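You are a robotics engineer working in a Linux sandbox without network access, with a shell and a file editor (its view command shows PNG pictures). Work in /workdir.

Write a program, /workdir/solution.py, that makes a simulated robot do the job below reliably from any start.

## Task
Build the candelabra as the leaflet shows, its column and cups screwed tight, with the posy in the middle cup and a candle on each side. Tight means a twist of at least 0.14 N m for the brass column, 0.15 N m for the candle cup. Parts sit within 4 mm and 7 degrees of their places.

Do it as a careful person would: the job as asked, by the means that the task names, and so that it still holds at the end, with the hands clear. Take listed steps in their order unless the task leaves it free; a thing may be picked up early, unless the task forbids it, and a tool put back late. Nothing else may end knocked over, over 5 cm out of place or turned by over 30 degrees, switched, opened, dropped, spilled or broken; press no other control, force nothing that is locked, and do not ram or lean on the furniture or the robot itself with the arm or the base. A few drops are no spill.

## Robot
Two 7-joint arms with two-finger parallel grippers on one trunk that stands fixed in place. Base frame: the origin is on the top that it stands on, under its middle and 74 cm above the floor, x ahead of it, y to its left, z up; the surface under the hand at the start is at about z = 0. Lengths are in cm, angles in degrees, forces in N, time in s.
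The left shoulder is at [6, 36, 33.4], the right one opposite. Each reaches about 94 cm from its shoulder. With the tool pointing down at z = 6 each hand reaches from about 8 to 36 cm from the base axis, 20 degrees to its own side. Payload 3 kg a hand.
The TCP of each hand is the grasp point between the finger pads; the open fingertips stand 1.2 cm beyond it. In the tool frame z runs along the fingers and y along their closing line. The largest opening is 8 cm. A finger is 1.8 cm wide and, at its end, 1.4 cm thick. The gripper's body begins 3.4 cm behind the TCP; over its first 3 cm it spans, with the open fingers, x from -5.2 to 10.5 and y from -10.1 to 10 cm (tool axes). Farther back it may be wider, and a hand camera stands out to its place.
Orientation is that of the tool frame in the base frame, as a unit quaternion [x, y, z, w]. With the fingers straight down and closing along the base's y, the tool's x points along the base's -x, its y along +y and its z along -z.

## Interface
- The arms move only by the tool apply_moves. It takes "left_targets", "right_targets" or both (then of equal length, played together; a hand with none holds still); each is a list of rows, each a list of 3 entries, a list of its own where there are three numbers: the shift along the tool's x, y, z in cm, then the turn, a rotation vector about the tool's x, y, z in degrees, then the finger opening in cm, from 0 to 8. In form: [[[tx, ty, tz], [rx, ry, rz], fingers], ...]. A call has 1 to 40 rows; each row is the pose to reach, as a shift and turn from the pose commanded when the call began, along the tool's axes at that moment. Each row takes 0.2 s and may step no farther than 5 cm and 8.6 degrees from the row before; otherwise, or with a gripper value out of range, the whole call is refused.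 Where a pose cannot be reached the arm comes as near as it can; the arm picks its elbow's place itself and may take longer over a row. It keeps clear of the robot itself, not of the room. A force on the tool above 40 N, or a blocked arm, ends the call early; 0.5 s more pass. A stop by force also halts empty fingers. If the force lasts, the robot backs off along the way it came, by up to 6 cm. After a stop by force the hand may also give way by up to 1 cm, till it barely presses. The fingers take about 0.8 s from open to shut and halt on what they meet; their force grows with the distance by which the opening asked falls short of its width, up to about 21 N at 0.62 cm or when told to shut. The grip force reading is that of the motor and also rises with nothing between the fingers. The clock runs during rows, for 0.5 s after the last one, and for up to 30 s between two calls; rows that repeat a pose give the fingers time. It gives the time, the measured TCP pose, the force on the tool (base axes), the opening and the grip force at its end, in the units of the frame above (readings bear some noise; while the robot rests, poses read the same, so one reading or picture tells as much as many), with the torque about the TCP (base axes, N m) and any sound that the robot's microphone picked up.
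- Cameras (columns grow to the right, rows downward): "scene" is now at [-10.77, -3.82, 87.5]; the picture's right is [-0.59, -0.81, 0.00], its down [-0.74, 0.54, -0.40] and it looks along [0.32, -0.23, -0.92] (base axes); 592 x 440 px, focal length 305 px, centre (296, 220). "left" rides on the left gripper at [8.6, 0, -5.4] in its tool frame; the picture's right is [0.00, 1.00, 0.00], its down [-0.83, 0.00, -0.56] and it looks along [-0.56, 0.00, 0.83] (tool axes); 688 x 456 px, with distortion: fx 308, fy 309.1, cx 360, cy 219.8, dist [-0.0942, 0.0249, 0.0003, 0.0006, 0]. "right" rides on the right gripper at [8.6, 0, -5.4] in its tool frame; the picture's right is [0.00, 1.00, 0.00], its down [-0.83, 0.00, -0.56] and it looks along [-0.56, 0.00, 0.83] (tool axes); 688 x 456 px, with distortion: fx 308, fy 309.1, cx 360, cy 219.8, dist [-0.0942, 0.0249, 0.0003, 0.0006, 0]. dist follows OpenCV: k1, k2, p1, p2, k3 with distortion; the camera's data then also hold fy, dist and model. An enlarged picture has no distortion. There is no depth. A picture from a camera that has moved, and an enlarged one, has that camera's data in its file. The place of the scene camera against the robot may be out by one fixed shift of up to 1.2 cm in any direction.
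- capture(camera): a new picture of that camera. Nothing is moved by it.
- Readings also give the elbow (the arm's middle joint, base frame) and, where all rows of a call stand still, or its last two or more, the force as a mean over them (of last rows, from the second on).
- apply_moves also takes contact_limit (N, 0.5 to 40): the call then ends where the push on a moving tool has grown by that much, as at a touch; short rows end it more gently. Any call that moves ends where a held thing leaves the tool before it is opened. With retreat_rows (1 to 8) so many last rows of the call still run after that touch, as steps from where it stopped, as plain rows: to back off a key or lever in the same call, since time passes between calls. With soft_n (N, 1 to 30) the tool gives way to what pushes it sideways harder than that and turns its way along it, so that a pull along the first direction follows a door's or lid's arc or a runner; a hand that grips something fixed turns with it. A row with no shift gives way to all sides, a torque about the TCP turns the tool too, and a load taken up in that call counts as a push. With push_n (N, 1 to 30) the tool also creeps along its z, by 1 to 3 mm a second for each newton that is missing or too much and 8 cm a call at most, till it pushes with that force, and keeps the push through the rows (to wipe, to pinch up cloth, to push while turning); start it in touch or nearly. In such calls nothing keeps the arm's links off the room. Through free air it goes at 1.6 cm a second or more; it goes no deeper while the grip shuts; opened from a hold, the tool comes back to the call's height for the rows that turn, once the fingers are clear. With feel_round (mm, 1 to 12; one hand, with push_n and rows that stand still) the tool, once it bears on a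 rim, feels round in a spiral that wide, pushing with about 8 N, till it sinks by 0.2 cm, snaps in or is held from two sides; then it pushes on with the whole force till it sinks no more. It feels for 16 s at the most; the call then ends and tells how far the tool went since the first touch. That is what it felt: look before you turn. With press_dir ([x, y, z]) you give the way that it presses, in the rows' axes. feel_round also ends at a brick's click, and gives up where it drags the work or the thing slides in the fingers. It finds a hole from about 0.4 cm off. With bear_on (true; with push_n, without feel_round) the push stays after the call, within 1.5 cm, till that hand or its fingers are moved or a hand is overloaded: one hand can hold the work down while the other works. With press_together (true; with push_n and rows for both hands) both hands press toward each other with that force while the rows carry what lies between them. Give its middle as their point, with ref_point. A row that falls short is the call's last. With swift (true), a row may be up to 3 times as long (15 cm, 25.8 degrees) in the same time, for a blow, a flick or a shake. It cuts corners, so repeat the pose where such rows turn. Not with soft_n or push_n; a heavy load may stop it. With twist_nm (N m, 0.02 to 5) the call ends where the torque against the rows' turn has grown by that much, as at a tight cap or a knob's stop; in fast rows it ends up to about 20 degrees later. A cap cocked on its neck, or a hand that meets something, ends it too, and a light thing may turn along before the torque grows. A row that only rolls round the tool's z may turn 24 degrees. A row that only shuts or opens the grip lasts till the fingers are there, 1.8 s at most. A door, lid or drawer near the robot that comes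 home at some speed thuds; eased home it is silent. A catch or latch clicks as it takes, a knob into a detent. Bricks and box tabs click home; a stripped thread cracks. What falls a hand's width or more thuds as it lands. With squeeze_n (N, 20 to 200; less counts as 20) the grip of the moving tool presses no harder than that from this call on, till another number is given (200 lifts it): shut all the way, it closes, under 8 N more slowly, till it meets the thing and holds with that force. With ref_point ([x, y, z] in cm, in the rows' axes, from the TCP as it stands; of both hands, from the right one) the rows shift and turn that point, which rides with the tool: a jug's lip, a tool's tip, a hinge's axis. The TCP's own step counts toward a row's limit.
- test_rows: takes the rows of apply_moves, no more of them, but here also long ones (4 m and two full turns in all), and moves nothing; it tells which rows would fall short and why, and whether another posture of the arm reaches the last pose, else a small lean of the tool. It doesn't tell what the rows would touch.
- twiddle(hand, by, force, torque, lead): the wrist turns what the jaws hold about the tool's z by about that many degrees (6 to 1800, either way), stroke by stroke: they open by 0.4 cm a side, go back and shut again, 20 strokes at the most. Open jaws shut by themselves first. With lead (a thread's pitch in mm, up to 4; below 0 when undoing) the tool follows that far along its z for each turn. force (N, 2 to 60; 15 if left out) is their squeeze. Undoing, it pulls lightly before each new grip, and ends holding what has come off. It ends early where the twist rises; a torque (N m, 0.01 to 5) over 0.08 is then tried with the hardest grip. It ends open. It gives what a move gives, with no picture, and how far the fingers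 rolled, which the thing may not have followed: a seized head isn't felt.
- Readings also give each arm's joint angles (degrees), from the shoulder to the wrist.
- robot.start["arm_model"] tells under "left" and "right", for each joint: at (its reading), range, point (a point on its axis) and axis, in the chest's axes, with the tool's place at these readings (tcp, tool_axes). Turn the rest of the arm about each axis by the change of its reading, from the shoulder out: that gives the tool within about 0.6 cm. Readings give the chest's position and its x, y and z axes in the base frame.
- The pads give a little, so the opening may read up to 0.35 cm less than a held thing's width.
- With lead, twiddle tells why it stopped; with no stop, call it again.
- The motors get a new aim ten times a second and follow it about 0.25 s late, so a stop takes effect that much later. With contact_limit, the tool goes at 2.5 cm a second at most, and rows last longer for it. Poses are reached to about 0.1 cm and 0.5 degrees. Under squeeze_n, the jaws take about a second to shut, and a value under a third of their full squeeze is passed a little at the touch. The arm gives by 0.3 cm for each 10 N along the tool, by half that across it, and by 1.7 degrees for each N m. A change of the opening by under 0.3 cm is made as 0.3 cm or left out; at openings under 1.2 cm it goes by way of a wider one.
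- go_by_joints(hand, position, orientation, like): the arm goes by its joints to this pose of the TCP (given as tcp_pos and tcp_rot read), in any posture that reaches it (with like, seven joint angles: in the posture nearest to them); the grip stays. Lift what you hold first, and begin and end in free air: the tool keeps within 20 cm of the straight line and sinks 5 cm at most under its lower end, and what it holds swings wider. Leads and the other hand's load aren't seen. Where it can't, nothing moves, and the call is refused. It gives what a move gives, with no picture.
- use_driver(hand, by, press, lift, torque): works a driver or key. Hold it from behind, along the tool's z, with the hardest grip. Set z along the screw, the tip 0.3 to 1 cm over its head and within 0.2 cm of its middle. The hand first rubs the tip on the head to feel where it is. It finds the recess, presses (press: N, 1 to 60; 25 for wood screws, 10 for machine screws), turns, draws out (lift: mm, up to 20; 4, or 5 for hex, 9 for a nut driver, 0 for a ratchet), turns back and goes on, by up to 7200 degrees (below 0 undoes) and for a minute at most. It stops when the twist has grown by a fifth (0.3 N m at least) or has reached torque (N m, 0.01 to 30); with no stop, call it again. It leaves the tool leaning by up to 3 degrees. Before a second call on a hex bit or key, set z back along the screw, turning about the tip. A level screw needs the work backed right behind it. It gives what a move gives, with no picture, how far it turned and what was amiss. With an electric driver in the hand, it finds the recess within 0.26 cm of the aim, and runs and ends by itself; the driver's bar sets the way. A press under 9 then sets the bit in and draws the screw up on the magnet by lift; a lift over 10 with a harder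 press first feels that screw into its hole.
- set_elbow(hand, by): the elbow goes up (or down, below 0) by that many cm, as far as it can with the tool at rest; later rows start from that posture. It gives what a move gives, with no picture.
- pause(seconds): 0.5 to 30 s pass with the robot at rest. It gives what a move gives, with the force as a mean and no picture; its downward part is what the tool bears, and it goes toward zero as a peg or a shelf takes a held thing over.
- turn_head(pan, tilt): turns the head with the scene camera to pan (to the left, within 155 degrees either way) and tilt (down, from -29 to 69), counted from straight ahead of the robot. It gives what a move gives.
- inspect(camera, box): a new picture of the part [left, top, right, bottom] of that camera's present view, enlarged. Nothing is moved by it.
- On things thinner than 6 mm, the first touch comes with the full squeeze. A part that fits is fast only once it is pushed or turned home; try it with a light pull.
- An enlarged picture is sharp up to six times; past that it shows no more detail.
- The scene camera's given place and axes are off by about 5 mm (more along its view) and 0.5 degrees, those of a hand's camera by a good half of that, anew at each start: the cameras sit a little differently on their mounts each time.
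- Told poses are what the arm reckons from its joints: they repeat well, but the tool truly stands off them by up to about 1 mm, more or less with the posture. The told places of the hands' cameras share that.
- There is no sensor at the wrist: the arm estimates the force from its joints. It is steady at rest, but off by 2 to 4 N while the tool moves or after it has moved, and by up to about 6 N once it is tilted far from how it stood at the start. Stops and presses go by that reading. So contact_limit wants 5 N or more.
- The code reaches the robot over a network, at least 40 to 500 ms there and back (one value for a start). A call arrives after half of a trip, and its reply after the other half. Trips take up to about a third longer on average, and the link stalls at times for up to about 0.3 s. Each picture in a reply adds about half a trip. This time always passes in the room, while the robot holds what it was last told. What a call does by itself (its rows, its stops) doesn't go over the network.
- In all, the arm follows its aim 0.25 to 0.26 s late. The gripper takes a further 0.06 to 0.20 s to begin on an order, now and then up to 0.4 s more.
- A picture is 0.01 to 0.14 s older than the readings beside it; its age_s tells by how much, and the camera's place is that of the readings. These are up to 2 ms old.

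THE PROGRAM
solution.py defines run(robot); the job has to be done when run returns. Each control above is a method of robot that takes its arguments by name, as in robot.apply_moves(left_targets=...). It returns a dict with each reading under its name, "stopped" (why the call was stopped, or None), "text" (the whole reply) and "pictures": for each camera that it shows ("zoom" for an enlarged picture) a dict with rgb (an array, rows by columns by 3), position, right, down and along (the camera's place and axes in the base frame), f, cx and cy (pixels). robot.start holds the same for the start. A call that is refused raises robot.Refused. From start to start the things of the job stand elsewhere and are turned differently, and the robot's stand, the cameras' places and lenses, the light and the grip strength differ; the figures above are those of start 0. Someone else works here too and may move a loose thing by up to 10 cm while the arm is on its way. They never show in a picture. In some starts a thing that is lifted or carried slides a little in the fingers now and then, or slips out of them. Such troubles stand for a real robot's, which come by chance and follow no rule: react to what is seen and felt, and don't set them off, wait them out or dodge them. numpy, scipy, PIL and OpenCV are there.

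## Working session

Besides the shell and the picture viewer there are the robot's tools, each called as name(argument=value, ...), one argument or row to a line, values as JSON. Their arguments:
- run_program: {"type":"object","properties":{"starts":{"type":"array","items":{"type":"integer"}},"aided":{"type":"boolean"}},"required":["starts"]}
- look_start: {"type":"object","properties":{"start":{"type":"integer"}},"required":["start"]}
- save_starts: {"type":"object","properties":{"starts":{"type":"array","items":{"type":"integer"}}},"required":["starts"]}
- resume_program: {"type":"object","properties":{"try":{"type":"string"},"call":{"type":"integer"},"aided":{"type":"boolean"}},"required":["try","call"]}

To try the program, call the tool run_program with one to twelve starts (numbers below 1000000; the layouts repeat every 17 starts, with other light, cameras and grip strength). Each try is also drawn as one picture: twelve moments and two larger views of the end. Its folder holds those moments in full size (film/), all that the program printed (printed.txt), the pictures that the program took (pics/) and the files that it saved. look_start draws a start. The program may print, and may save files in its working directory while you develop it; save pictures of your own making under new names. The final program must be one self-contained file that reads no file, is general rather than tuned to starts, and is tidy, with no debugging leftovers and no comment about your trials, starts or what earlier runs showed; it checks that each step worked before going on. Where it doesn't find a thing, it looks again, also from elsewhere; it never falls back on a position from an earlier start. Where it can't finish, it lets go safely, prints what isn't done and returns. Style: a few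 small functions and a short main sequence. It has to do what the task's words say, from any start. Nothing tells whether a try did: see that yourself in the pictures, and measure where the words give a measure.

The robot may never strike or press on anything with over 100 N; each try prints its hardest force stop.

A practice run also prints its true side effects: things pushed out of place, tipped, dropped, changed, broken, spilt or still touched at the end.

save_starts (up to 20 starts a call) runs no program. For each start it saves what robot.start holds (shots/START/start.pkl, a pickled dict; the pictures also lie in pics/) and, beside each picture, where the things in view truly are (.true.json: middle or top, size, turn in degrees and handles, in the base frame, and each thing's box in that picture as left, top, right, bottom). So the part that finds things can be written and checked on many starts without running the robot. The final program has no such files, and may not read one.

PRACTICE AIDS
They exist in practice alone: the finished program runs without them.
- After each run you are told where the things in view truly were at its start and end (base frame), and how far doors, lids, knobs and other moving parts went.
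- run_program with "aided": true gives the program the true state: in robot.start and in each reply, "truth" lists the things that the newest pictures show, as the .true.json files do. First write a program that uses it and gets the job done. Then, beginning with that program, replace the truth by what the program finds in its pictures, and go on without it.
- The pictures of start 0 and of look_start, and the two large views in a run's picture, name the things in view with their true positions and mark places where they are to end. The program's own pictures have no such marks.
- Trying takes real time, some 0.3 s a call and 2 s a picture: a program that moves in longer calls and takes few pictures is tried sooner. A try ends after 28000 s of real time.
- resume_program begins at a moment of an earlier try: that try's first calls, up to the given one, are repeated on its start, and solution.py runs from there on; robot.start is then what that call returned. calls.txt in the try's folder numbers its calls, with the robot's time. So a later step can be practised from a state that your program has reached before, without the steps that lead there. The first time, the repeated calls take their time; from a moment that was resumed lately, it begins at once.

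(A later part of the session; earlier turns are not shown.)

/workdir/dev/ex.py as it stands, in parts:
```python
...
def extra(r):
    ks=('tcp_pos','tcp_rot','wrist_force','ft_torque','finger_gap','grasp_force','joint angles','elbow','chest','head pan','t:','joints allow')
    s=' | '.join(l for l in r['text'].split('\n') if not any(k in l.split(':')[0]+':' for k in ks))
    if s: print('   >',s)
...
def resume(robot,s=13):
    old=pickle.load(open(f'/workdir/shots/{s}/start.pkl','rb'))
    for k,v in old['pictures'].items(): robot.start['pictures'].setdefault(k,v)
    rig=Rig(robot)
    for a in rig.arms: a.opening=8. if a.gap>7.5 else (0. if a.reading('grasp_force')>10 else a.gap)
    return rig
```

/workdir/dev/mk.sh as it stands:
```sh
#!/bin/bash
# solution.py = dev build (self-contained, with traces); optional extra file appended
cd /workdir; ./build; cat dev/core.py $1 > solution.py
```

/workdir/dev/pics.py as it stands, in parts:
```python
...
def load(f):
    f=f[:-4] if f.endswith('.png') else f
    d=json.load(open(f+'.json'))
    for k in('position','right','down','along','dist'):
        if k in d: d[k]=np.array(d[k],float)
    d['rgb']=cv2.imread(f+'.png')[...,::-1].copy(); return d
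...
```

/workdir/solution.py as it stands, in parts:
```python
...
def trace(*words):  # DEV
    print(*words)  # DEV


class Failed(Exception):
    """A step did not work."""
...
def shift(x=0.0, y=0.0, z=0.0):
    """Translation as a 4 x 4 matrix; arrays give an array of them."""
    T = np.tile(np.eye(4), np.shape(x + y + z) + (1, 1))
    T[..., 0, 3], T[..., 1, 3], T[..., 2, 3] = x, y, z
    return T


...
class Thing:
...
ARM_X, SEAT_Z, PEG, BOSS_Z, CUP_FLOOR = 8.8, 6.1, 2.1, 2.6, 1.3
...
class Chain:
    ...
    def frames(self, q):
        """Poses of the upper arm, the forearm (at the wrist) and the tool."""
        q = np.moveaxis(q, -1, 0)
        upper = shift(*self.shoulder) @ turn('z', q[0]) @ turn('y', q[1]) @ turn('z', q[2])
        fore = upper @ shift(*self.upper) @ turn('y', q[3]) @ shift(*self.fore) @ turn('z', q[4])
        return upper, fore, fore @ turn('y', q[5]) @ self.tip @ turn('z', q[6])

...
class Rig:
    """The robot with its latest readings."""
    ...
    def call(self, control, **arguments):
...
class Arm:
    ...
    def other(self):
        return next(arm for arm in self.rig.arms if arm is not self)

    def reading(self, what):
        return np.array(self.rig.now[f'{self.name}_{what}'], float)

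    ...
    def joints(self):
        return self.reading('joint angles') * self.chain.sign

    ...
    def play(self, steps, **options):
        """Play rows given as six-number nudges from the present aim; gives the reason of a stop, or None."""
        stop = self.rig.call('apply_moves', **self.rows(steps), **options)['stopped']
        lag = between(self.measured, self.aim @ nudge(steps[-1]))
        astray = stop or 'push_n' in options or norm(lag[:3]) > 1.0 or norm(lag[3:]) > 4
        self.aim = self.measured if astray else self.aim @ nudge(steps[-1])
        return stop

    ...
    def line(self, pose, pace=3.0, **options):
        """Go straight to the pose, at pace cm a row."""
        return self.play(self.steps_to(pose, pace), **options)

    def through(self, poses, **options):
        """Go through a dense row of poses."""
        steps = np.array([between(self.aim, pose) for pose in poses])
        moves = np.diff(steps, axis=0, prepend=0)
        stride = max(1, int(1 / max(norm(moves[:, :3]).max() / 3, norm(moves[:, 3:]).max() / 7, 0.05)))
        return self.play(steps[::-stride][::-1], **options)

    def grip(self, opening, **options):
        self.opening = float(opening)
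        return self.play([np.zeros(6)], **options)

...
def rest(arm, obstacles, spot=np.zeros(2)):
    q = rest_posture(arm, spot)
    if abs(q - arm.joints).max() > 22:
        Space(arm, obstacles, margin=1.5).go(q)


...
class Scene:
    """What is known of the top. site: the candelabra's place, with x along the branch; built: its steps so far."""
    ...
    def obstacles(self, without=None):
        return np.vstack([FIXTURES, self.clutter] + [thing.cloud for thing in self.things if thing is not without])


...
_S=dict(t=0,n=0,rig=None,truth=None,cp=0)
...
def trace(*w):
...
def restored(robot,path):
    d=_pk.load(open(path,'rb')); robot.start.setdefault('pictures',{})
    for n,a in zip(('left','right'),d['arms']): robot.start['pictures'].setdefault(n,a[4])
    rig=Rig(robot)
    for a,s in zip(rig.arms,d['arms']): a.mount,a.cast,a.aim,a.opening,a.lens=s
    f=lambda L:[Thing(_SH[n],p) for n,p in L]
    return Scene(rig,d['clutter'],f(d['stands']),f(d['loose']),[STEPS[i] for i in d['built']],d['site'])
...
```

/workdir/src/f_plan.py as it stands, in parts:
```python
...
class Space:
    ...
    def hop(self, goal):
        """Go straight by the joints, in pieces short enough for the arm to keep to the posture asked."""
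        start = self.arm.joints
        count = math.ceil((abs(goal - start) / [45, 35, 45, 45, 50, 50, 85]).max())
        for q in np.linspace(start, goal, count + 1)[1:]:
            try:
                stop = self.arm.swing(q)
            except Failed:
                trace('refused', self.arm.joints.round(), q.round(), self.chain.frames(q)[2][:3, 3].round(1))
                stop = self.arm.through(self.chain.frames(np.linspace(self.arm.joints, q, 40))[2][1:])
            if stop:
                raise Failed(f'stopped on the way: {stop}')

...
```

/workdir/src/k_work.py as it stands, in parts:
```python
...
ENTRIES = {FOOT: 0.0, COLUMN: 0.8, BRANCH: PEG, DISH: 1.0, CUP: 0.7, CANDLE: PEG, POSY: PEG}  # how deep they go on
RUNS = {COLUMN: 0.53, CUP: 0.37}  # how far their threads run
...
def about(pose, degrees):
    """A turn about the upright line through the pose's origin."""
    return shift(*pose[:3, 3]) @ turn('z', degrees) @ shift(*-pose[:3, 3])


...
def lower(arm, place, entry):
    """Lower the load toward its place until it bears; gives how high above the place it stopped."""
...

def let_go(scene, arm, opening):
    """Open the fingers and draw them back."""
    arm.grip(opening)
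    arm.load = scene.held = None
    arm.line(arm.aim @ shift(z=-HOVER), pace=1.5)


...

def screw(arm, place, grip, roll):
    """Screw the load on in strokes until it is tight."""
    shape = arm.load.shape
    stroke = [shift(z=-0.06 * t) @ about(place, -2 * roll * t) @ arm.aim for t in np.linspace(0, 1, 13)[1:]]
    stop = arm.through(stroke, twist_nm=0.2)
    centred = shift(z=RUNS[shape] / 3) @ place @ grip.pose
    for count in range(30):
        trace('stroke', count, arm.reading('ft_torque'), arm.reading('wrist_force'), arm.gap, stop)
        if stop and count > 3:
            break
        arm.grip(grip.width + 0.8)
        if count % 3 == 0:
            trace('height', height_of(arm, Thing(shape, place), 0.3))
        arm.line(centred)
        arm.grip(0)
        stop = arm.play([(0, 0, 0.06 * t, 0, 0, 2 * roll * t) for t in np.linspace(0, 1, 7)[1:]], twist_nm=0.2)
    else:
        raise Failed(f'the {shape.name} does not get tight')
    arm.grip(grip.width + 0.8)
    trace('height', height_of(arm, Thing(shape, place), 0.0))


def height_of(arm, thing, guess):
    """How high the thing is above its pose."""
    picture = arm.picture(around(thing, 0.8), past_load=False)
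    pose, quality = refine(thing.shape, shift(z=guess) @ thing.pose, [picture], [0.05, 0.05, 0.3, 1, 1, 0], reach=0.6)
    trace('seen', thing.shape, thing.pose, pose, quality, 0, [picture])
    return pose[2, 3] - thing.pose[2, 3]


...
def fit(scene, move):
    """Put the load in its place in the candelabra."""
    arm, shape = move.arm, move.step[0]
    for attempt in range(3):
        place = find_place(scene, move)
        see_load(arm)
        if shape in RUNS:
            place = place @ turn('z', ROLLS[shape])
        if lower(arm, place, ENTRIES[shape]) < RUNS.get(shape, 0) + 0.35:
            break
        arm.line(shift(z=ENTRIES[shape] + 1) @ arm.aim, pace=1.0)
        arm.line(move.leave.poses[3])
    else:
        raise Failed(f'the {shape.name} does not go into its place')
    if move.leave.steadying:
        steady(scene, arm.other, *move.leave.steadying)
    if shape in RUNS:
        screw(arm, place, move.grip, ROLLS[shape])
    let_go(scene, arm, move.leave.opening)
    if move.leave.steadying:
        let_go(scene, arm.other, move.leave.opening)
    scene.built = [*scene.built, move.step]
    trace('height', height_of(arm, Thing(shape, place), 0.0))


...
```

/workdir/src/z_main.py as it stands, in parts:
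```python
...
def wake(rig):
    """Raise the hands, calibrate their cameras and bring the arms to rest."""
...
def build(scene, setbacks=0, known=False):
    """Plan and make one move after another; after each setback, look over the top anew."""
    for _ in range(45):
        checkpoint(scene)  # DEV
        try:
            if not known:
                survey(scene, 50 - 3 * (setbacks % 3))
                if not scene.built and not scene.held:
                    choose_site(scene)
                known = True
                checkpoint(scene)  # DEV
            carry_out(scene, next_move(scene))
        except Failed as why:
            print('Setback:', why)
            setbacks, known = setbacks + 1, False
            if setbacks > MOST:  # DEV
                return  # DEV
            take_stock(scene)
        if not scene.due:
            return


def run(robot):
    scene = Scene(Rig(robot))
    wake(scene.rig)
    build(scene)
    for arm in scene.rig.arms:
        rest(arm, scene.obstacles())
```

```bash
cd /workdir && sed -e 's/stopped in row \([0-9]*\) ([a-z]* hand): the /row \1 /; s/; the commanded.*//; s/by as much as was asked//' runs/031_start12/printed.txt | cut -c1-170 | head -190
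```

```text
[    2]   left mount [-0.1  -0.2   0.55  0.11 -0.1  -0.05] 0.86
[    4]   right mount [0.11 0.14 0.57 0.03 0.06 0.15] 0.82
[   60]   survey 59.5 [('foot', 22.1, -3.3, 1.7, 0), ('branch', 41.0, -12.0, 3.4, 0), ('dish', 30.9, 26.7, 2.2, 0), ('dish', 23.9, 26.3, 2.2, 0), ('dish', 37.8, 27.2, 2.2
[   60]   site [22.1 -3.3] 150 stays 12
[   60] MOVE column [11.4 10.8  1.4] right lean -52 z5.9 -> ('station', array([14.9, 13.5,  6.5])) cost 11.7 cpu 65
[   96]   look column [11.46 10.75  1.4 ] moved [ 0.02 -0.04 -0.02] 175.5deg q 0.90 x 0.89 err [-0.04 -0.05 -0.  ]
[   96] MOVE column [11.5 10.8  1.4] right lean 120 z2.8 -> ('station', array([ 33.4, -35.1,   2.1])) cost 1.5 cpu 73
[  106]   look column [11.51 10.7   1.4 ] moved [ 0.05 -0.05  0.  ] 0.2deg q 0.78 x 0.91 err [ 0.01 -0.1  -0.  ]
[  111]   gap 2.17 2.6
[  116]   refused [ 61.  -1. -21. 153.  74.  14.  36.] [ 62. -30. -60. 173. 100.  -6.  35.] [ 33.4 -35.1  12.1]
[  122]   load column [ 34.03 -34.47   3.65] moved [ 0.03  0.03 -0.07] 0.3deg q 0.85 x 2.17 err [-0.07  0.03  0.05]
[  127]   lowered 0.02 [ 0.7  1.  -1.6] row 11 force on the tool changed 
[  129] MOVE column [ 34.  -34.5   1.4] right lean -52 z5.9 -> ('station', array([14.9, 13.5,  6.5])) cost 11.7 cpu 78
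[  140]   look column [ 33.75 -34.09   1.41] moved [-0.25  0.41 -0.01] 0.6deg q 0.94 x 0.91 err [0.05 0.01 0.01]
[  146]   gap 2.56 2.6
[  153]   load column [14.33 13.49  5.79] moved [-0.17 -0.01 -0.01] 0.2deg q 0.93 x 2.55 err [ 0.03 -0.01 -0.01]
[  157]   lowered 0.0 [ 0.1  0.7 -1.5] row 9 force on the tool changed 
[  160] MOVE column [14.5 13.5  3.5] right lean 0 z6.0 -> 0.0 cost 5.0 cpu 80
[  167]   look column [14.45 13.56  3.51] moved [-0.05  0.06  0.01] 0.0deg q 0.95 x 0.76 err [ 0.05 -0.04  0.01]
[  172]   gap 2.55 2.6
[  182]   support foot [22.14 -3.04  1.81] moved [0.02 0.26 0.11] 0.0deg q 0.72 x 0.00 err [-0.06  0.06  0.11]
[  182]   load column [22.15 -3.3  10.03] moved [-0.01 -0.02 -0.03] 0.3deg q 0.94 x 2.55 err [-0.05  0.   -0.07]
[  186]   lowered 0.79 [ 0.6 -1.1 -3.2] row 10 force on the tool changed 
[  189]   stroke 0 [-0.21 -0.15 -0.13] [-0.5  0.8 -2.9] 2.55 None
[  191]   seen column [22.15 -3.1   6.66] moved [ 0.   -0.06  0.56] 0.7deg q 0.94 x 0.00 err [-0.05  0.    0.06]
[  191]   height 0.56
[  198]   stroke 1 [ 0.05 -0.43  0.04] [-1.2 -1.4  0.1] 2.55 row 6 torque grew by the amount asked
[  205]   stroke 2 [-0.24 -0.06 -0.03] [ 6.8 -2.2 -0.9] 2.55 None
[  213]   stroke 3 [ 0.25 -0.02 -0.05] [ 3.4 -6.4  3.3] 2.55 None
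[  214]   seen column [22.1  -3.13  6.52] moved [-0.04 -0.09  0.42] 0.4deg q 0.98 x 0.00 err [ 0.   -0.03  0.02]
[  214]   height 0.42
[  220]   stroke 4 [-0.15  0.03  0.24] [ 2.8 -5.2  5.3] 2.55 None
[  228]   stroke 5 [-0.01 -0.12 -0.02] [ 3.5 -3.7 -0.4] 2.55 None
[  236]   stroke 6 [ 0.12 -0.17  0.09] [ 3.4 -3.5  0.5] 2.55 None
[  237]   seen column [22.1  -3.14  6.45] moved [-0.05 -0.1   0.35] 0.4deg q 0.96 x 0.00 err [-0.   -0.04  0.05]
[  237]   height 0.35
[  243]   stroke 7 [ 0.1  -0.03 -0.06] [ 2.1 -5.1  3. ] 2.55 None
[  251]   stroke 8 [-0.09 -0.18  0.03] [ 2.1 -4.5  3.2] 2.55 None
[  259]   stroke 9 [ 0.11 -0.09  0.11] [-0.5 -2.2  1.1] 2.56 row 6 torque grew by the amount asked
[  260]   seen column [22.09 -3.13  6.34] moved [-0.06 -0.09  0.24] 0.4deg q 0.94 x 0.00 err [-0.01 -0.03  0.04]
[  260]   height 0.24
[  263]   seen column [22.12 -3.09  6.38] moved [-0.02 -0.06  0.28] 0.8deg q 0.97 x 0.00 err [0.02 0.01 0.08]
[  263]   height 0.28
[  263] MOVE branch [ 41.  -12.    3.4] right lean 15 z4.3 -> 0.0 cost 5.3 cpu 82
[  268]   look branch [ 41.04 -11.85   3.42] moved [ 0.03  0.16 -0.02] 0.0deg q 0.93 x 0.91 err [ 0.04 -0.05 -0.08]
[  273]   gap 1.79 1.8
[  282]   support column [22.08 -3.03  6.14] moved [-0.06  0.01  0.04] 0.0deg q 0.74 x 0.00 err [-0.02  0.07 -0.16]
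[  282]   load branch [18.12 -3.04 14.96] moved [-0.02 -0.   -0.04] 0.5deg q 0.91 x 1.79 err [ 0.02  0.06 -0.04]
[  287]   lowered 2.09 [-1.6  1.  -3. ] row 9 force on the tool changed 
[  290]   support column [22.13 -3.04  6.13] moved [ 0.05 -0.01  0.03] 0.0deg q 0.56 x 0.00 err [ 0.03  0.06 -0.17]
[  290]   load branch [18.12 -3.04 14.96] moved [-0. -0. -0.] 0.0deg q 0.93 x 1.79 err [ 0.02 -0.04 -0.04]
[  295]   lowered 2.12 [-1.5  0.3 -0.6] row 9 force on the tool changed 
[  298]   support column [22.11 -3.05  6.12] moved [-0.02 -0.01  0.02] 0.0deg q 0.67 x 0.00 err [ 0.01  0.05 -0.18]
[  298]   load branch [18.12 -3.04 14.96] moved [-0. -0. -0.] 0.0deg q 0.92 x 1.79 err [ 0.02 -0.04 -0.04]
[  302]   lowered 2.16 [ 0.2  0.2 -3.8] row 9 force on the tool changed 
Setback: the branch does not go into its place
[  361]   survey 360.6 [('dish', 30.9, 26.8, 2.1, 0), ('dish', 23.8, 26.4, 2.1, 0), ('dish', 37.9, 27.2, 2.1, 0), ('cup', 38.3, 20.3, 2.5, 0), ('cup', 24.4, 19.4, 2.5, 0)
[  361] MOVE branch [ 41.  -11.9   3.4] right lean 15 z4.3 -> 0.0 cost 5.5 cpu 98
[  383]   support column [22.08 -3.02  6.12] moved [-0.09  0.25  0.02] 0.0deg q 0.56 x 0.00 err [-0.02  0.08 -0.18]
[  383]   load branch [18.14 -3.26 14.95] moved [-0.01  0.01 -0.01] 0.1deg q 0.93 x 1.79 err [ 0.04  0.04 -0.05]
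[  388]   lowered 1.74 [ 1.2 -2.9 -1.6] row 12 force on the tool changed 
[  392]   support column [22.12 -3.06  6.17] moved [ 0.04 -0.04  0.07] 0.0deg q 0.80 x 0.00 err [ 0.02  0.04 -0.13]
[  392]   load branch [18.14 -3.26 14.95] moved [ 0.  0. -0.] 0.0deg q 0.92 x 1.79 err [ 0.04  0.04 -0.15]
[  398]   lowered 1.24 [-0.6  0.4 -1.4] row 18 force on the tool changed 
[  401]   support column [22.09 -3.13  6.14] moved [-0.03 -0.07  0.04] 0.0deg q 0.66 x 0.00 err [-0.01 -0.03 -0.16]
[  401]   load branch [18.14 -3.26 14.95] moved [-0. -0. -0.] 0.0deg q 0.92 x 1.79 err [ 0.04 -0.06 -0.05]
[  410]   lowered 0.18 [-0.2 -0.5 -2.1] row 30 force on the tool changed 
[  412]   seen branch [22.13 -3.13 11.12] moved [ 0.04 -0.01  0.12] 0.2deg q 0.95 x 0.00 err [ 0.03 -0.03 -0.08]
[  412]   height 0.12
[  412] MOVE dish [23.8 26.4  2.1] right lean -15 z1.0 -> 0.0 cost 5.4 cpu 103
[  426]   look dish [23.84 26.29  2.09] moved [-0.01 -0.08 -0.05] 0.0deg q 0.79 x 0.87 err [ 0.04 -0.11 -0.11]
[  432]   gap 5.11 5.2
[  446]   support seat [22.05 -3.12 11.07] moved [-0.04  0.    0.07] 0.0deg q 0.67 x 0.00 
[  446]   load dish [22.06 -3.27 18.18] moved [-0.03 -0.15  0.03] 0.6deg q 0.68 x 5.11 err [-0.04 -0.17 -0.02]
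[  453]   lowered 0.11 [-0.7 -0.7  1.4] row 19 force on the tool changed 
[  455]   seen dish [22.08 -3.09 14.23] moved [0.03 0.03 0.08] 0.5deg q 0.79 x 0.00 err [-0.12 -0.09 -0.07]
[  455]   height 0.08
[  455] MOVE dish [37.9 27.2  2.1] left lean 0 z1.0 -> -8.8 cost 5.3 cpu 107
[  475]   look dish [37.77 27.29  2.18] moved [-0.17  0.08  0.05] 0.0deg q 0.79 x 0.94 err [-0.03  0.09 -0.02]
[  481]   gap 5.02 5.2
[  492]   support seat [29.78 -7.37 11.18] moved [0.1  0.15 0.18] 0.0deg q 0.85 x 0.00 
[  492]   load dish [29.66 -7.51 18.15] moved [-0.01  0.01 -0.  ] 0.4deg q 0.72 x 5.02 err [ 0.06 -0.01  0.05]
[  500]   lowered -0.0 [ 0.6 -0.7  1.5] row 21 force on the tool changed 
[  502]   seen dish [29.72 -7.38 14.28] moved [-0.05 -0.    0.13] 0.2deg q 0.80 x 0.00 err [ 0.02  0.02 -0.02]
[  502]   height 0.13
[  502] MOVE dish [30.9 26.8  2.1] right lean -15 z1.0 -> 8.8 cost 5.6 cpu 111
[  528]   look dish [30.8  26.74  2.11] moved [-0.09 -0.05 -0.01] 0.0deg q 0.78 x 0.89 err [ 0.   -0.06 -0.09]
[  533]   gap 5.11 5.2
[  548]   support seat [14.39  1.17 11.18] moved [0.05 0.04 0.18] 0.0deg q 0.61 x 0.00 
[  548]   load dish [14.29  1.02 18.19] moved [-0.05 -0.1   0.04] 0.5deg q 0.74 x 5.11 err [-0.01 -0.08  0.09]
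[  555]   lowered -0.11 [0.2 0.9 0.4] row 22 force on the tool changed 
[  558]   seen dish [14.41  1.2  14.2 ] moved [0.02 0.03 0.05] 0.5deg q 0.75 x 0.00 err [-0.09 -0.   -0.1 ]
[  558]   height 0.05
[  558] MOVE cup [28.5  7.9  1.7] left lean 0 z2.5 -> -8.8 cost 4.8 cpu 118
[  581]   look cup [28.43  8.    1.7 ] moved [-0.06  0.11  0.01] 0.0deg q 0.85 x 0.76 err [ 0.03 -0.   -0.  ]
[  586]   gap 2.89 2.9
[  597]   support dish [29.72 -7.37 14.24] moved [-0.01  0.04  0.09] 0.0deg q 0.70 x 0.00 err [ 0.02  0.03 -0.06]
[  597]   load cup [29.73 -7.41 19.59] moved [-0.    0.    0.04] 0.1deg q 0.95 x 2.89 err [ 0.03 -0.01 -0.01]
[  601]   lowered 0.59 [-0.6 -1.8  1.3] row 12 force on the tool changed 
[  604]   stroke 0 [0.06 0.12 0.05] [ 3.1 -3.4  1.7] 2.89 None
[  606]   seen cup [29.76 -7.39 16.09] moved [ 0.04 -0.01  0.54] 0.4deg q 0.87 x 0.00 err [-0.04  0.11  0.09]
[  606]   height 0.54
[  612]   stroke 1 [0.12 0.27 0.03] [ 0.2 -0.8  0.8] 2.89 None
[  619]   stroke 2 [-0.01  0.21  0.12] [ 0.6 -2.2  4.1] 2.89 None
[  626]   stroke 3 [ 0.1  -0.12  0.19] [ 0.4 -0.8 -0.7] 2.87 row 4 torque grew by the amount asked
[  627]   seen cup [29.75 -7.39 16.03] moved [ 0.02 -0.02  0.48] 0.3deg q 0.94 x 0.00 err [-0.05  0.01  0.03]
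[  627]   height 0.48
[  632]   stroke 4 [ 0.09 -0.06  0.06] [ 0.2 -1.3  1.9] 2.87 None
[  639]   stroke 5 [-0.08 -0.04  0.06] [ 0.8 -0.4 -0.3] 2.87 None
[  646]   stroke 6 [ 0.02 -0.07  0.07] [-0.1 -1.2  0.3] 2.87 None
[  648]   seen cup [29.74 -7.38 15.94] moved [ 0.02 -0.01  0.39] 0.1deg q 0.97 x 0.00 err [-0.06  0.02  0.04]
[  648]   height 0.39
[  654]   stroke 7 [-0.02  0.02  0.22] [ 0.1 -1.   0.1] 2.87 None
[  660]   stroke 8 [0.05 0.06 0.09] [ 0.7 -0.5 -0.3] 2.87 None
[  667]   stroke 9 [ 0.02 -0.02  0.02] [ 1.2 -2.2  0.6] 2.89 None
[  669]   seen cup [29.74 -7.41 15.87] moved [ 0.02 -0.04  0.32] 0.3deg q 0.98 x 0.00 err [-0.06 -0.01  0.07]
[  669]   height 0.32
[  675]   stroke 10 [ 0.   -0.01  0.15] [ 0.3 -0.8  2.6] 2.89 None
[  682]   stroke 11 [0.01 0.09 0.16] [ 0.9 -1.4  1.9] 2.89 None
[  689]   stroke 12 [ 0.06  0.13 -0.16] [ 0.2 -1.7 -0.8] 2.89 None
[  690]   seen cup [29.76 -7.42 15.79] moved [ 0.04 -0.04  0.24] 0.4deg q 0.99 x 0.00 err [ 0.06  0.08 -0.01]
[  690]   height 0.24
[  696]   stroke 13 [ 0.26 -0.34  0.01] [-1.2 -1.1 -0.2] 2.89 None
[  704]   stroke 14 [0.14 0.05 0.13] [-0.2 -1.4 -0.2] 2.89 None
[  710]   stroke 15 [0.18 0.05 0.14] [ 0.6 -1.4  0.2] 2.89 None
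[  711]   seen cup [29.76 -7.39 15.69] moved [ 0.04 -0.01  0.14] 0.9deg q 0.77 x 0.00 err [-0.04  0.01  0.09]
[  711]   height 0.14
[  717]   stroke 16 [ 0.14  0.03 -0.06] [ 0.9 -1.5 -0.9] 2.89 row 3 torque grew by the amount asked
[  718]   seen cup [29.73 -7.43 15.72] moved [ 0.01 -0.06  0.17] 0.7deg q 0.71 x 0.00 err [-0.07 -0.03  0.12]
[  718]   height 0.17
[  720]   seen cup [29.73 -7.49 15.73] moved [ 0.   -0.11  0.18] 1.1deg q 0.80 x 0.00 err [-0.07 -0.09  0.13]
[  720]   height 0.18
[  720] MOVE cup [24.4 19.4  2.5] right lean 0 z2.5 -> 8.8 cost 5.1 cpu 125
[  746]   look cup [24.26 19.63  2.46] moved [-0.11  0.22 -0.03] 0.0deg q 0.98 x 0.72 err [-0.04  0.03 -0.04]
[  750]   gap 2.87 2.9
[  768]   support dish [14.44  1.13 14.39] moved [ 0.08 -0.01  0.24] 0.0deg q 0.52 x 0.00 err [ 0.04  0.03 -0.01]
[  768]   load cup [14.39  1.17 19.51] moved [ 0.03  0.02 -0.04] 0.2deg q 0.93 x 2.87 err [-0.01 -0.03  0.11]
[  772]   lowered 0.6 [ 0.3 -0.6  0.7] row 11 force on the tool changed 
[  774]   stroke 0 [ 0.19 -0.33  0.06] [-0.7  0.2 -1. ] 2.87 row 5 torque grew by the amount asked
[  775]   seen cup [14.44  1.18 16.13] moved [-0.    0.05  0.58] 0.1deg q 0.93 x 0.00 err [-0.06 -0.02  0.03]
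[  775]   height 0.58
[  780]   stroke 1 [ 0.12 -0.01  0.02] [-2.6  2.3  2.3] 2.81 None
[  787]   stroke 2 [0.   0.04 0.18] [ 0.1  0.3 -0.1] 2.81 None
[  794]   stroke 3 [-0.13 -0.02  0.23] [ 0.4  0.9 -0.7] 2.81 row 6 torque grew by the amount asked
[  795]   seen cup [14.4   1.12 16.07] moved [-0.03 -0.01  0.52] 0.2deg q 1.00 x 0.00 err [0.   0.02 0.07]
[  795]   height 0.52
[  802]   stroke 4 [ 0.1  -0.26  0.11] [-0.9  1.  -0.4] 2.83 None
[  808]   stroke 5 [ 0.03 -0.03  0.08] [1.  0.9 0.7] 2.83 None
[  816]   stroke 6 [0.23 0.02 0.09] [ 0.8 -0.5 -1.6] 2.81 row 5 torque grew by the amount asked
[  817]   seen cup [14.44  1.15 15.98] moved [0.   0.02 0.43] 0.2deg q 0.94 x 0.00 err [-0.06 -0.05 -0.02]
[  817]   height 0.43
[  820]   seen cup [14.45  1.16 15.96] moved [0.01 0.03 0.41] 0.2deg q 0.94 x 0.00 err [-0.05 -0.04 -0.04]
[  820]   height 0.41
[  820] MOVE cup [38.3 20.3  2.5] left lean 0 z2.5 -> 0.0 cost 7.7 cpu 130
[  847]   look cup [38.31 20.55  2.47] moved [-0.    0.27 -0.02] 0.0deg q 0.95 x 0.76 err [ 0.11  0.05 -0.03]
[  852]   gap 2.87 2.9
[  863]   support dish [22.23 -3.03 14.32] moved [0.17 0.09 0.17] 0.0deg q 0.78 x 0.00 err [0.03 0.07 0.02]
[  863]   load cup [21.99 -3.13 19.62] moved [-0.06 -0.01  0.07] 0.0deg q 0.96 x 2.87 err [0.09 0.07 0.02]
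[  868]   lowered 0.58 [-0.4 -0.7 -0.2] row 10 force on the tool changed 
[  876]   steady [-0.18  0.16  0.2 ] 0.6
[  883]   stroke 0 [-0.12  0.11 -0.09] [ 0.  -1.6 -0.8] 2.87 row 3 torque grew by the amount asked
[  884]   seen cup [22.2  -3.09 16.09] moved [-0.03 -0.05  0.54] 0.2deg q 0.80 x 0.00 err [ 0.1   0.01 -0.01]
[  884]   height 0.54
[  888]   stroke 1 [-0.05 -0.02  0.04] [-1.1 -3.   2.1] 2.79 None
[  895]   stroke 2 [ 0.15 -0.05  0.  ] [ 0.1 -3.2  0. ] 2.79 row 4 torque grew by the amount asked
[  900]   stroke 3 [-0.09 -0.17 -0.07] [-1.  -1.6  0. ] 2.89 row 3 torque grew by the amount asked
[  901]   seen cup [22.19 -3.08 16.09] moved [-0.04 -0.05  0.54] 0.2deg q 0.87 x 0.00 err [ 0.09  0.02 -0.01]
[  901]   height 0.54
[  905]   stroke 4 [ 0.21 -0.17  0.09] [-0.8 -2.9 -1.5] 2.85 row 3 torque grew by the amount asked
[  906]   seen cup [22.22 -3.06 16.05] moved [-0.01 -0.02  0.5 ] 0.1deg q 0.79 x 0.00 err [ 0.12  0.04 -0.05]
[  906]   height 0.5
[  913]   seen cup [22.21 -3.06 15.94] moved [-0.02 -0.03  0.39] 0.8deg q 0.70 x 0.00 err [ 0.11  0.04 -0.16]
[  913]   height 0.4
[  913] MOVE posy [ 21.5 -36.2   1.9] left lean -95 z3.9 -> 0.0 cost 9.3 cpu 133
[  929]   look posy [ 21.3  -35.88   1.94] moved [-0.18  0.35  0.  ] 1.8deg q 0.92 x 1.00 err [-0.1   0.12  0.04]
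[  934]   gap 1.98 2.1
[  935]   refused [ -2. -38.  -0. 135.  -0.  92. -45.] [-46. -38.  -0. 135.  -0.  92. -45.] [ 27.9 -58.8  45.1]
[  938]   refused [-22. -40. -18. 135.  -9.  93. -34.] [-90. -38.   0. 135.   0.  92. -45.] [  6.  -67.6  45.1]
[  951]   support cup [22.08 -3.12 15.56] moved [-0.14 -0.09  0.01] 0.0deg q 0.60 x 0.00 err [-0.02 -0.02 -0.54]
[  951]   load posy [22.22 -3.05 23.85] moved [-0.01 -0.02  0.  ] 0.2deg q 0.46 x 1.98 err [0.02 0.05 0.15]
[  959]   lowered 0.44 [-0.7  4.8 -1.8] row 27 force on the tool changed 
[  962]   support cup [22.14 -3.1  15.56] moved [0.05 0.03 0.01] 0.0deg q 0.53 x 0.00 err [ 0.04  0.   -0.54]
[  962]   load posy [22.21 -3.07 23.82] moved [-0.01 -0.02 -0.03] 0.1deg q 0.39 x 1.98 err [0.01 0.03 0.12]
[  970]   lowered 0.42 [ 0.8  4.  -1. ] row 27 force on the tool changed 
[  972]   support cup [22.07 -3.19 15.55] moved [-0.07 -0.09  0.  ] 0.0deg q 0.46 x 0.00 err [-0.03 -0.09 -0.55]
[  972]   load posy [22.21 -3.07 23.84] moved [-0.   -0.    0.02] 0.0deg q 0.45 x 1.98 err [-0.09  0.03  0.14]
[  980]   lowered 0.43 [-0.1  4.7 -1.9] row 27 force on the tool changed 
Setback: the posy does not go into its place
[ 1041]   survey 1040.9 [('candle', 26.5, -20.4, 6.8, 0), ('candle', 19.8, -19.1, 6.8, 0)]
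[ 1041] MOVE posy [ 21.3 -35.9   1.9] left lean -95 z3.9 -> 0.0 cost 9.4 cpu 144
```

```bash
cd /workdir && cat > dev/log <<'E'
#!/bin/bash
sed -e 's/stopped in row \([0-9]*\) ([a-z]* hand): the /row \1 /; s/; the commanded.*//; s/by as much as was asked//; s/np.float64//g' /workdir/runs/$1/printed.txt | cut -c1-${2:-150}
E
chmod +x dev/log; dev/log 031_start7 | head -60; dev/log 031_start2 | head -14; tail -12 runs/031_start7/calls.txt | cut -c1-250; grep -n -i refus runs/031_start*/calls.txt | cut -c1-330
```

```text
[    1]   left mount [ 0.24 -0.18 -0.1   0.07 -0.19  0.02] 0.86
[    5]   right mount [-0.01 -0.51  0.09  0.08  0.03  0.51] 0.89
[   70]   survey 70.0 [('foot', 24.2, 0.5, 1.7, 0), ('branch', 31.0, 14.0, 3.5, 0), ('dish', 38.5, 30.3, 2.2, 0), ('dish', 32.0, 32.7, 2.2, 0), ('dish
[   70]   site [24.2  0.5] 150 stays 12
[   70] MOVE column [11.3 -2.3  1.4] left lean -90 z5.7 -> ('station', array([ 40.1, -18.1,   2.3])) cost -2.6 cpu 97
[  112]   look column [11.27 -2.21  1.41] moved [-0.05  0.13 -0.01] 176.0deg q 0.91 x 0.88 err [-0.03  0.09  0.01]
[  112] MOVE column [11.3 -2.2  1.4] left lean 102 z2.8 -> ('station', array([ 38.5, -17.3,   2.4])) cost -3.3 cpu 107
[  125]   look column [11.18 -2.26  1.42] moved [-0.09 -0.05  0.  ] 0.1deg q 0.95 x 0.88 err [-0.12  0.04  0.02]
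[  131]   gap 2.14 2.6
[  138]   load column [ 38.51 -16.51   3.51] moved [ 0.01 -0.01 -0.21] 1.5deg q 0.88 x 2.14 err [ 0.01 -0.11  0.01]
[  144]   lowered 0.14 [ 1.5 -1.5 -2. ] row 10 force on the tool changed 
[  146] MOVE column [ 38.5 -16.5   1.4] right lean -52 z5.9 -> ('station', array([ 38.8, -16.7,   6.5])) cost 10.3 cpu 114
[  180]   look column [ 38.65 -16.46   1.42] moved [ 0.15  0.04 -0.  ] 0.1deg q 0.90 x 0.91 err [0.05 0.04 0.02]
[  186]   gap 2.54 2.6
[  194]   load column [ 38.45 -16.47   5.76] moved [-0.05  0.03 -0.04] 0.3deg q 0.98 x 2.54 err [0.05 0.03 0.06]
[  199]   lowered 0.04 [-0.8  2.1  0.4] row 9 force on the tool changed 
[  202] MOVE column [ 38.5 -16.5   3.5] right lean 0 z6.0 -> 0.0 cost 4.7 cpu 116
[  207]   look column [ 38.45 -16.5    3.54] moved [-0.05  0.    0.04] 0.0deg q 0.98 x 0.81 err [-0.05  0.    0.04]
[  212]   gap 2.54 2.6
[  226]   support foot [24.33  0.56  1.8 ] moved [0.1  0.04 0.1 ] 0.0deg q 0.79 x 0.00 err [0.03 0.06 0.1 ]
[  226]   load column [24.22  0.53 10.11] moved [-0.01  0.01  0.01] 0.2deg q 1.00 x 2.54 err [0.02 0.03 0.01]
[  232]   lowered 0.76 [ 0.1  1.6 -2. ] row 10 force on the tool changed 
[  234]   stroke 0 [0.   0.05 0.19] [ 0.1  0.7 -2.5] 2.54 row 7 torque grew by the amount asked
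[  235]   seen column [24.31  0.52  6.65] moved [-0.02 -0.04  0.55] 0.0deg q 0.96 x 0.00 err [0.01 0.02 0.05]
[  235]   height 0.55
[  241]   stroke 1 [-0.18 -0.12  0.39] [-1.3 -0.7  4.8] 2.59 None
[  249]   stroke 2 [ 0.13 -0.08  0.22] [-0.3 -0.9  2.1] 2.59 None
[  257]   stroke 3 [-0.11 -0.08  0.31] [-1.2  1.2  0.3] 2.59 None
[  258]   seen column [24.31  0.55  6.56] moved [-0.02 -0.01  0.46] 0.1deg q 0.97 x 0.00 err [0.01 0.05 0.06]
[  258]   height 0.46
[  264]   stroke 4 [-0.04  0.09  0.24] [ 0.2  0.4 -0.8] 2.59 row 4 torque grew by the amount asked
[  266]   seen column [24.29  0.51  6.55] moved [-0.04 -0.05  0.45] 0.2deg q 0.97 x 0.00 err [-0.01  0.01  0.05]
[  266]   height 0.45
[  269]   seen column [24.34  0.52  6.55] moved [ 0.01 -0.03  0.45] 0.2deg q 0.98 x 0.00 err [0.04 0.02 0.05]
[  269]   height 0.45
[  269] MOVE branch [31.  14.   3.5] right lean 0 z6.0 -> 0.0 cost 5.4 cpu 118
[  281]   look branch [31.1  13.97  3.45] moved [ 0.09 -0.01 -0.06] 0.0deg q 0.90 x 0.88 err [ 0.1  -0.03 -0.05]
[  286]   gap 2.35 2.4
[  301]   support column [24.12  0.29  6.11] moved [-0.21 -0.27  0.01] 0.0deg q 0.53 x 0.00 err [-0.18 -0.21 -0.39]
[  301]   load branch [24.38  0.65 14.73] moved [ 0.05  0.09 -0.27] 1.8deg q 0.87 x 2.30 err [-0.02 -0.05 -0.07]
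[  305]   lowered 2.45 [-0.5 -0.1 -2.5] row 7 force on the tool changed 
[  309]   support column [24.33  0.22  6.12] moved [ 0.21 -0.06  0.02] 0.0deg q 0.50 x 0.00 err [ 0.03 -0.28 -0.38]
[  309]   load branch [20.36  0.61 14.74] moved [-0.02 -0.03  0.  ] 1.0deg q 0.86 x 2.33 err [-0.04  0.01 -0.06]
[  315]   lowered 2.27 [-0.8  1.6 -3.1] row 9 force on the tool changed 
[  318]   support column [24.07  0.35  6.11] moved [-0.27  0.13  0.01] 0.0deg q 0.53 x 0.00 err [-0.23 -0.15 -0.39]
[  318]   load branch [24.38  0.65 14.73] moved [ 0.02  0.04 -0.  ] 1.1deg q 0.87 x 2.33 err [-0.12  0.05 -0.07]
[  327]   lowered 0.37 [ 0.2  2.4 -3.1] row 27 force on the tool changed 
Setback: the branch does not go into its place
[  335]   refused [ -56.   21.   98.  123.  -24.   97. -106.] [-64. -12.  63. 117. -10. 103. -69.] [ 45.4 -40.   37.9]
      >> apply_moves heard: thud
Traceback (most recent call last):
  File "solution.py", line 1596, in build
    carry_out(scene, next_move(scene))
    ~~~~~~~~~^^^^^^^^^^^^^^^^^^^^^^^^^
  File "solution.py", line 1560, in carry_out
    (fit if move.step else put_down)(scene, move)
    ~~~~~~~~~~~~~~~~~~~~~~~~~~~~~~~~^^^^^^^^^^^^^
  File "solution.py", line 1544, in fit
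    raise Failed(f'the {shape.name} does not go into its place')
<run_path>.Failed: the branch does not go into its place
[    1]   left mount [-0.18 -0.09 -0.02  0.09 -0.16  0.09] 0.87
[    4]   right mount [ 0.04 -0.54 -0.33  0.06  0.01  0.09] 0.81
[   63]   survey 62.8 [('foot', 14.7, -1.6, 1.8, 0), ('branch', 28.5, 2.3, 3.5, 0), ('dish', 25.1, 23.9, 2.2, 0), ('dish', 32.2, 24.4, 2.2, 0), ('dish
[   63]   site [ 35.5 -12. ] 135  12
[   63] MOVE foot [14.7 -1.6  1.8] right lean 0 z3.2 -> 0.0 cost 5.1 cpu 73
[  101]   look foot [14.84 -1.35  1.79] moved [0.1  0.25 0.03] 0.0deg q 0.82 x 0.97 err [0.04 0.15 0.09]
[  107]   gap 2.97 3.0
[  121]   load foot [ 35.53 -12.04   5.69] moved [ 0.03 -0.04 -0.01] 0.5deg q 0.75 x 2.97 err [-0.07  0.06  0.09]
[  126]   lowered 0.17 [ 0.3  0.6 -9.7] row 7 force on the tool changed 
[  129]   seen foot [ 35.49 -11.98   1.8 ] moved [-0.01  0.02  0.1 ] 0.4deg q 0.87 x 0.00 err [-0.01  0.12  0.1 ]
[  129]   height 0.1
[  129] MOVE column [ 3.3 15.4  1.4] left lean 110 z5.9 -> ('station', array([ 45.3, -33. ,   1.8])) cost 5.1 cpu 83
[  151]   refused [ 36.  -2. -68. 154. 118.  28.  39.] [ 12.  16. -81. 171. 157.   5.  75.] [ 3.1 14.9  7.2]
      >> apply_moves left hand out of reach, approached as far as the arm can: row 16 (row 16: the arm would meet the robot's body; short by 1.9 cm an
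174 318.0 s apply_moves
175 318.2 s inspect
176 318.6 s inspect
177 319.7 s apply_moves
178 320.6 s apply_moves
179 326.7 s apply_moves
180 328.2 s apply_moves
181 329.1 s apply_moves
182 330.1 s apply_moves
183 332.6 s go_by_joints
184 334.8 s go_by_joints
185 336.7 s apply_moves
```

View /workdir/runs/031_start12/film.png

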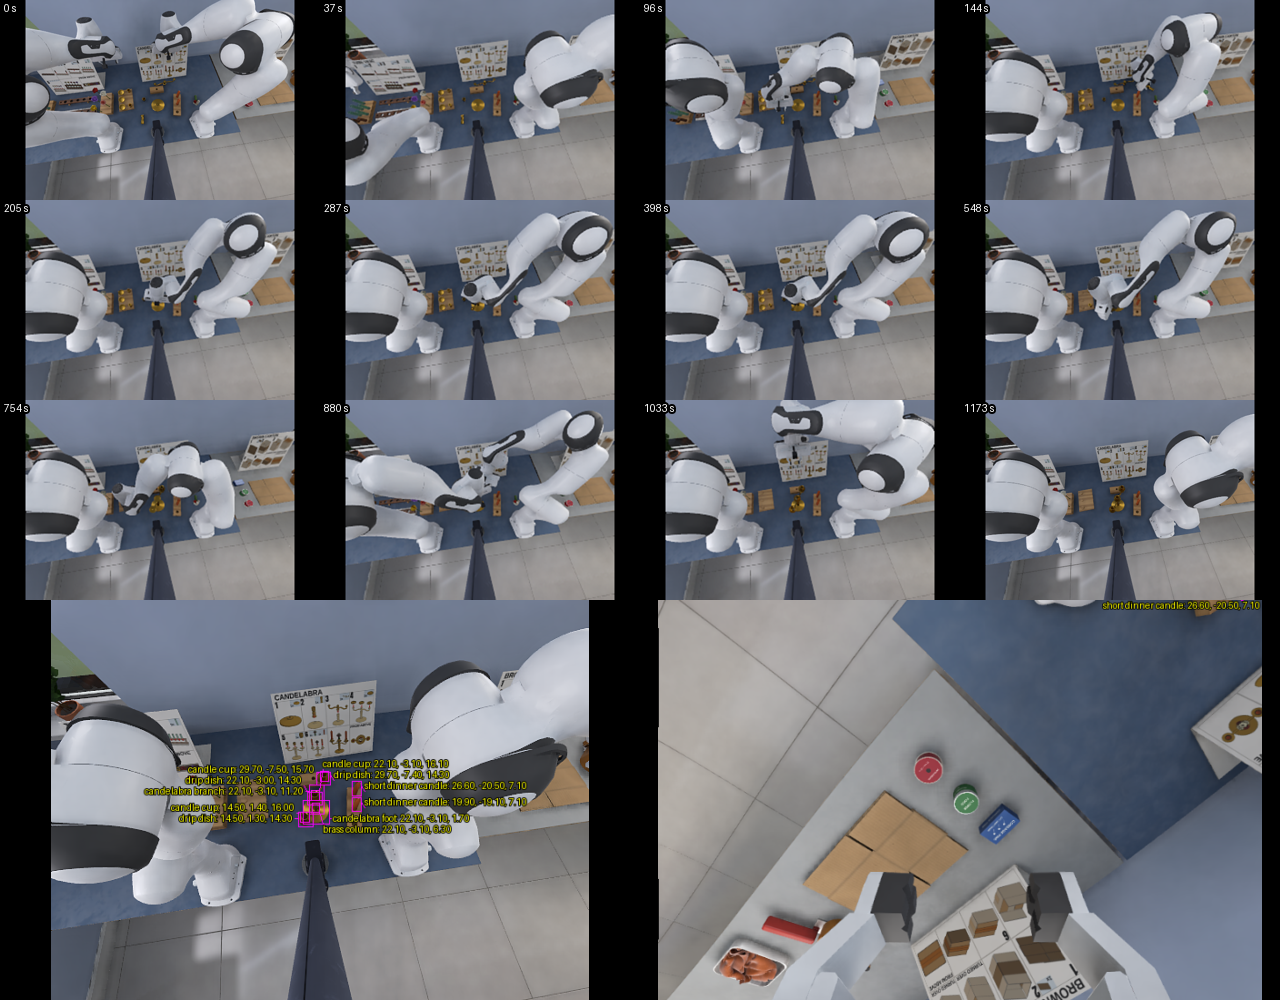

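```bash
cd /workdir && cat > dev/res <<'E'
#!/bin/bash
# dev/res RUN TIME [extra.py]: solution.py that resumes from the state saved at TIME; prints the call number
cd /workdir; f=$(ls runs/$1/state_* | awk -v t=$2 '{s=$0; sub(/.*state_/,"",s); sub(/.pkl/,"",s); d=s-t; if(d<0)d=-d; if(b==""||d<b){b=d;f=$0}} END{print f}')
t=$(echo $f | sed 's/.*state_0*//; s/.pkl//')
cat > /tmp/resume.py <<F
def run(robot):
    scene=restored(robot,'/workdir/$f'); _S['t']=robot.start['t']
    go_on(scene)
def go_on(scene):
    build(scene,known=True)
    finish(scene)
F
[ -n "$3" ] && cat $3 >> /tmp/resume.py
dev/mk.sh /tmp/resume.py; echo $f; grep " $t s" runs/$1/calls.txt | tail -1
E
chmod +x dev/res; python3 - <<'E'
p='src/k_work.py'; s=open(p).read()
old=s[s.index("def screw("):s.index("def height_of")]
new='''def screw(arm, place, grip, roll):
    """Screw the load on in strokes until it is tight."""
    shape = arm.load.shape
    arm.through([shift(z=-0.06 * t) @ about(place, -2 * roll * t) @ arm.aim for t in np.linspace(0, 1, 13)[1:]])
    centred, tight = shift(z=RUNS[shape] / 3) @ place @ grip.pose, 0
    for count in range(30):
        wound, force = arm.reading('ft_torque'), arm.reading('wrist_force')
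        arm.rig.call('pause', seconds=0.5)
        later = arm.reading('ft_torque')
        arm.grip(grip.width + 0.8)
        twist = later[2] - arm.reading('ft_torque')[2]
        height = height_of(arm, Thing(shape, place), 0.25)
        trace('stroke', count, wound[2], later[2], 'twist', twist, 'F', force - arm.reading('wrist_force'), 'h', height,
              [round(t['yaw']) for t in _S['truth'] if t['name'][:11] in ('candelabra ', 'brass colum') and 'leaf' not in t['name']])
        tight += height < 0.08
        if tight > 6:
            break
        arm.line(centred)
        arm.grip(0, squeeze_n=20 if tight < 5 else 30 if tight < 6 else 200)
        trace('shut', arm.reading('grasp_force'))
        arm.play([(0, 0, 0.03 * t, 0, 0, 2 * roll * t) for t in np.linspace(0, 1, 7)[1:]], twist_nm=0.7)
    else:
        raise Failed(f'the {shape.name} does not get tight')


'''
s=s.replace(old,new)
s=s.replace("""    trace('seen', thing.shape, thing.pose, pose, quality, 0, [picture])
""","")
s=s.replace('''        if lower(arm, place, ENTRIES[shape]) < RUNS.get(shape, 0) + 0.35:
            break
''','''        height = lower(arm, place, ENTRIES[shape])
        if height > 0.35 and ENTRIES[shape] == PEG:
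            height = feel_in(arm, place)
        if height < RUNS.get(shape, 0) + 0.35:
            break
''')
s=s.replace('''def let_go(''','''def feel_in(arm, place):
    """Feel round for the hole and push the load home; gives how high above the place it ends."""
    arm.play([np.zeros(6)] * 2, push_n=9, feel_round=4, press_dir=(-arm.aim[2, :3]).tolist())
    trace('felt', (arm.measured @ arm.load.pose - place)[:3, 3], arm.rig.now['text'][-300:])
    return (arm.measured @ arm.load.pose - place)[2, 3]


def let_go(''')
open(p,'w').write(s)
p='src/f_plan.py'; s=open(p).read()
s=s.replace("""            except Failed:
                trace('refused', self.arm.joints.round(), q.round(), self.chain.frames(q)[2][:3, 3].round(1))""","""            except Failed as why:
                trace('refused', self.arm.name, self.arm.joints.round(), q.round(), self.arm.other.joints.round(), why)""")
open(p,'w').write(s)
p='src/z_main.py'; s=open(p).read()
s=s.replace('''def run(robot):
    scene = Scene(Rig(robot))
    wake(scene.rig)
    build(scene)
    for arm in scene.rig.arms:
        rest(arm, scene.obstacles())
''','''def finish(scene):
    for arm in scene.rig.arms:
        rest(arm, scene.obstacles())


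def run(robot):
    scene = Scene(Rig(robot))
    wake(scene.rig)
    build(scene)
    finish(scene)
''')
open(p,'w').write(s)
E
dev/res 031_start12 160
```

```text
runs/031_start12/state_00159.9.pkl
88 159.9 s apply_moves
```

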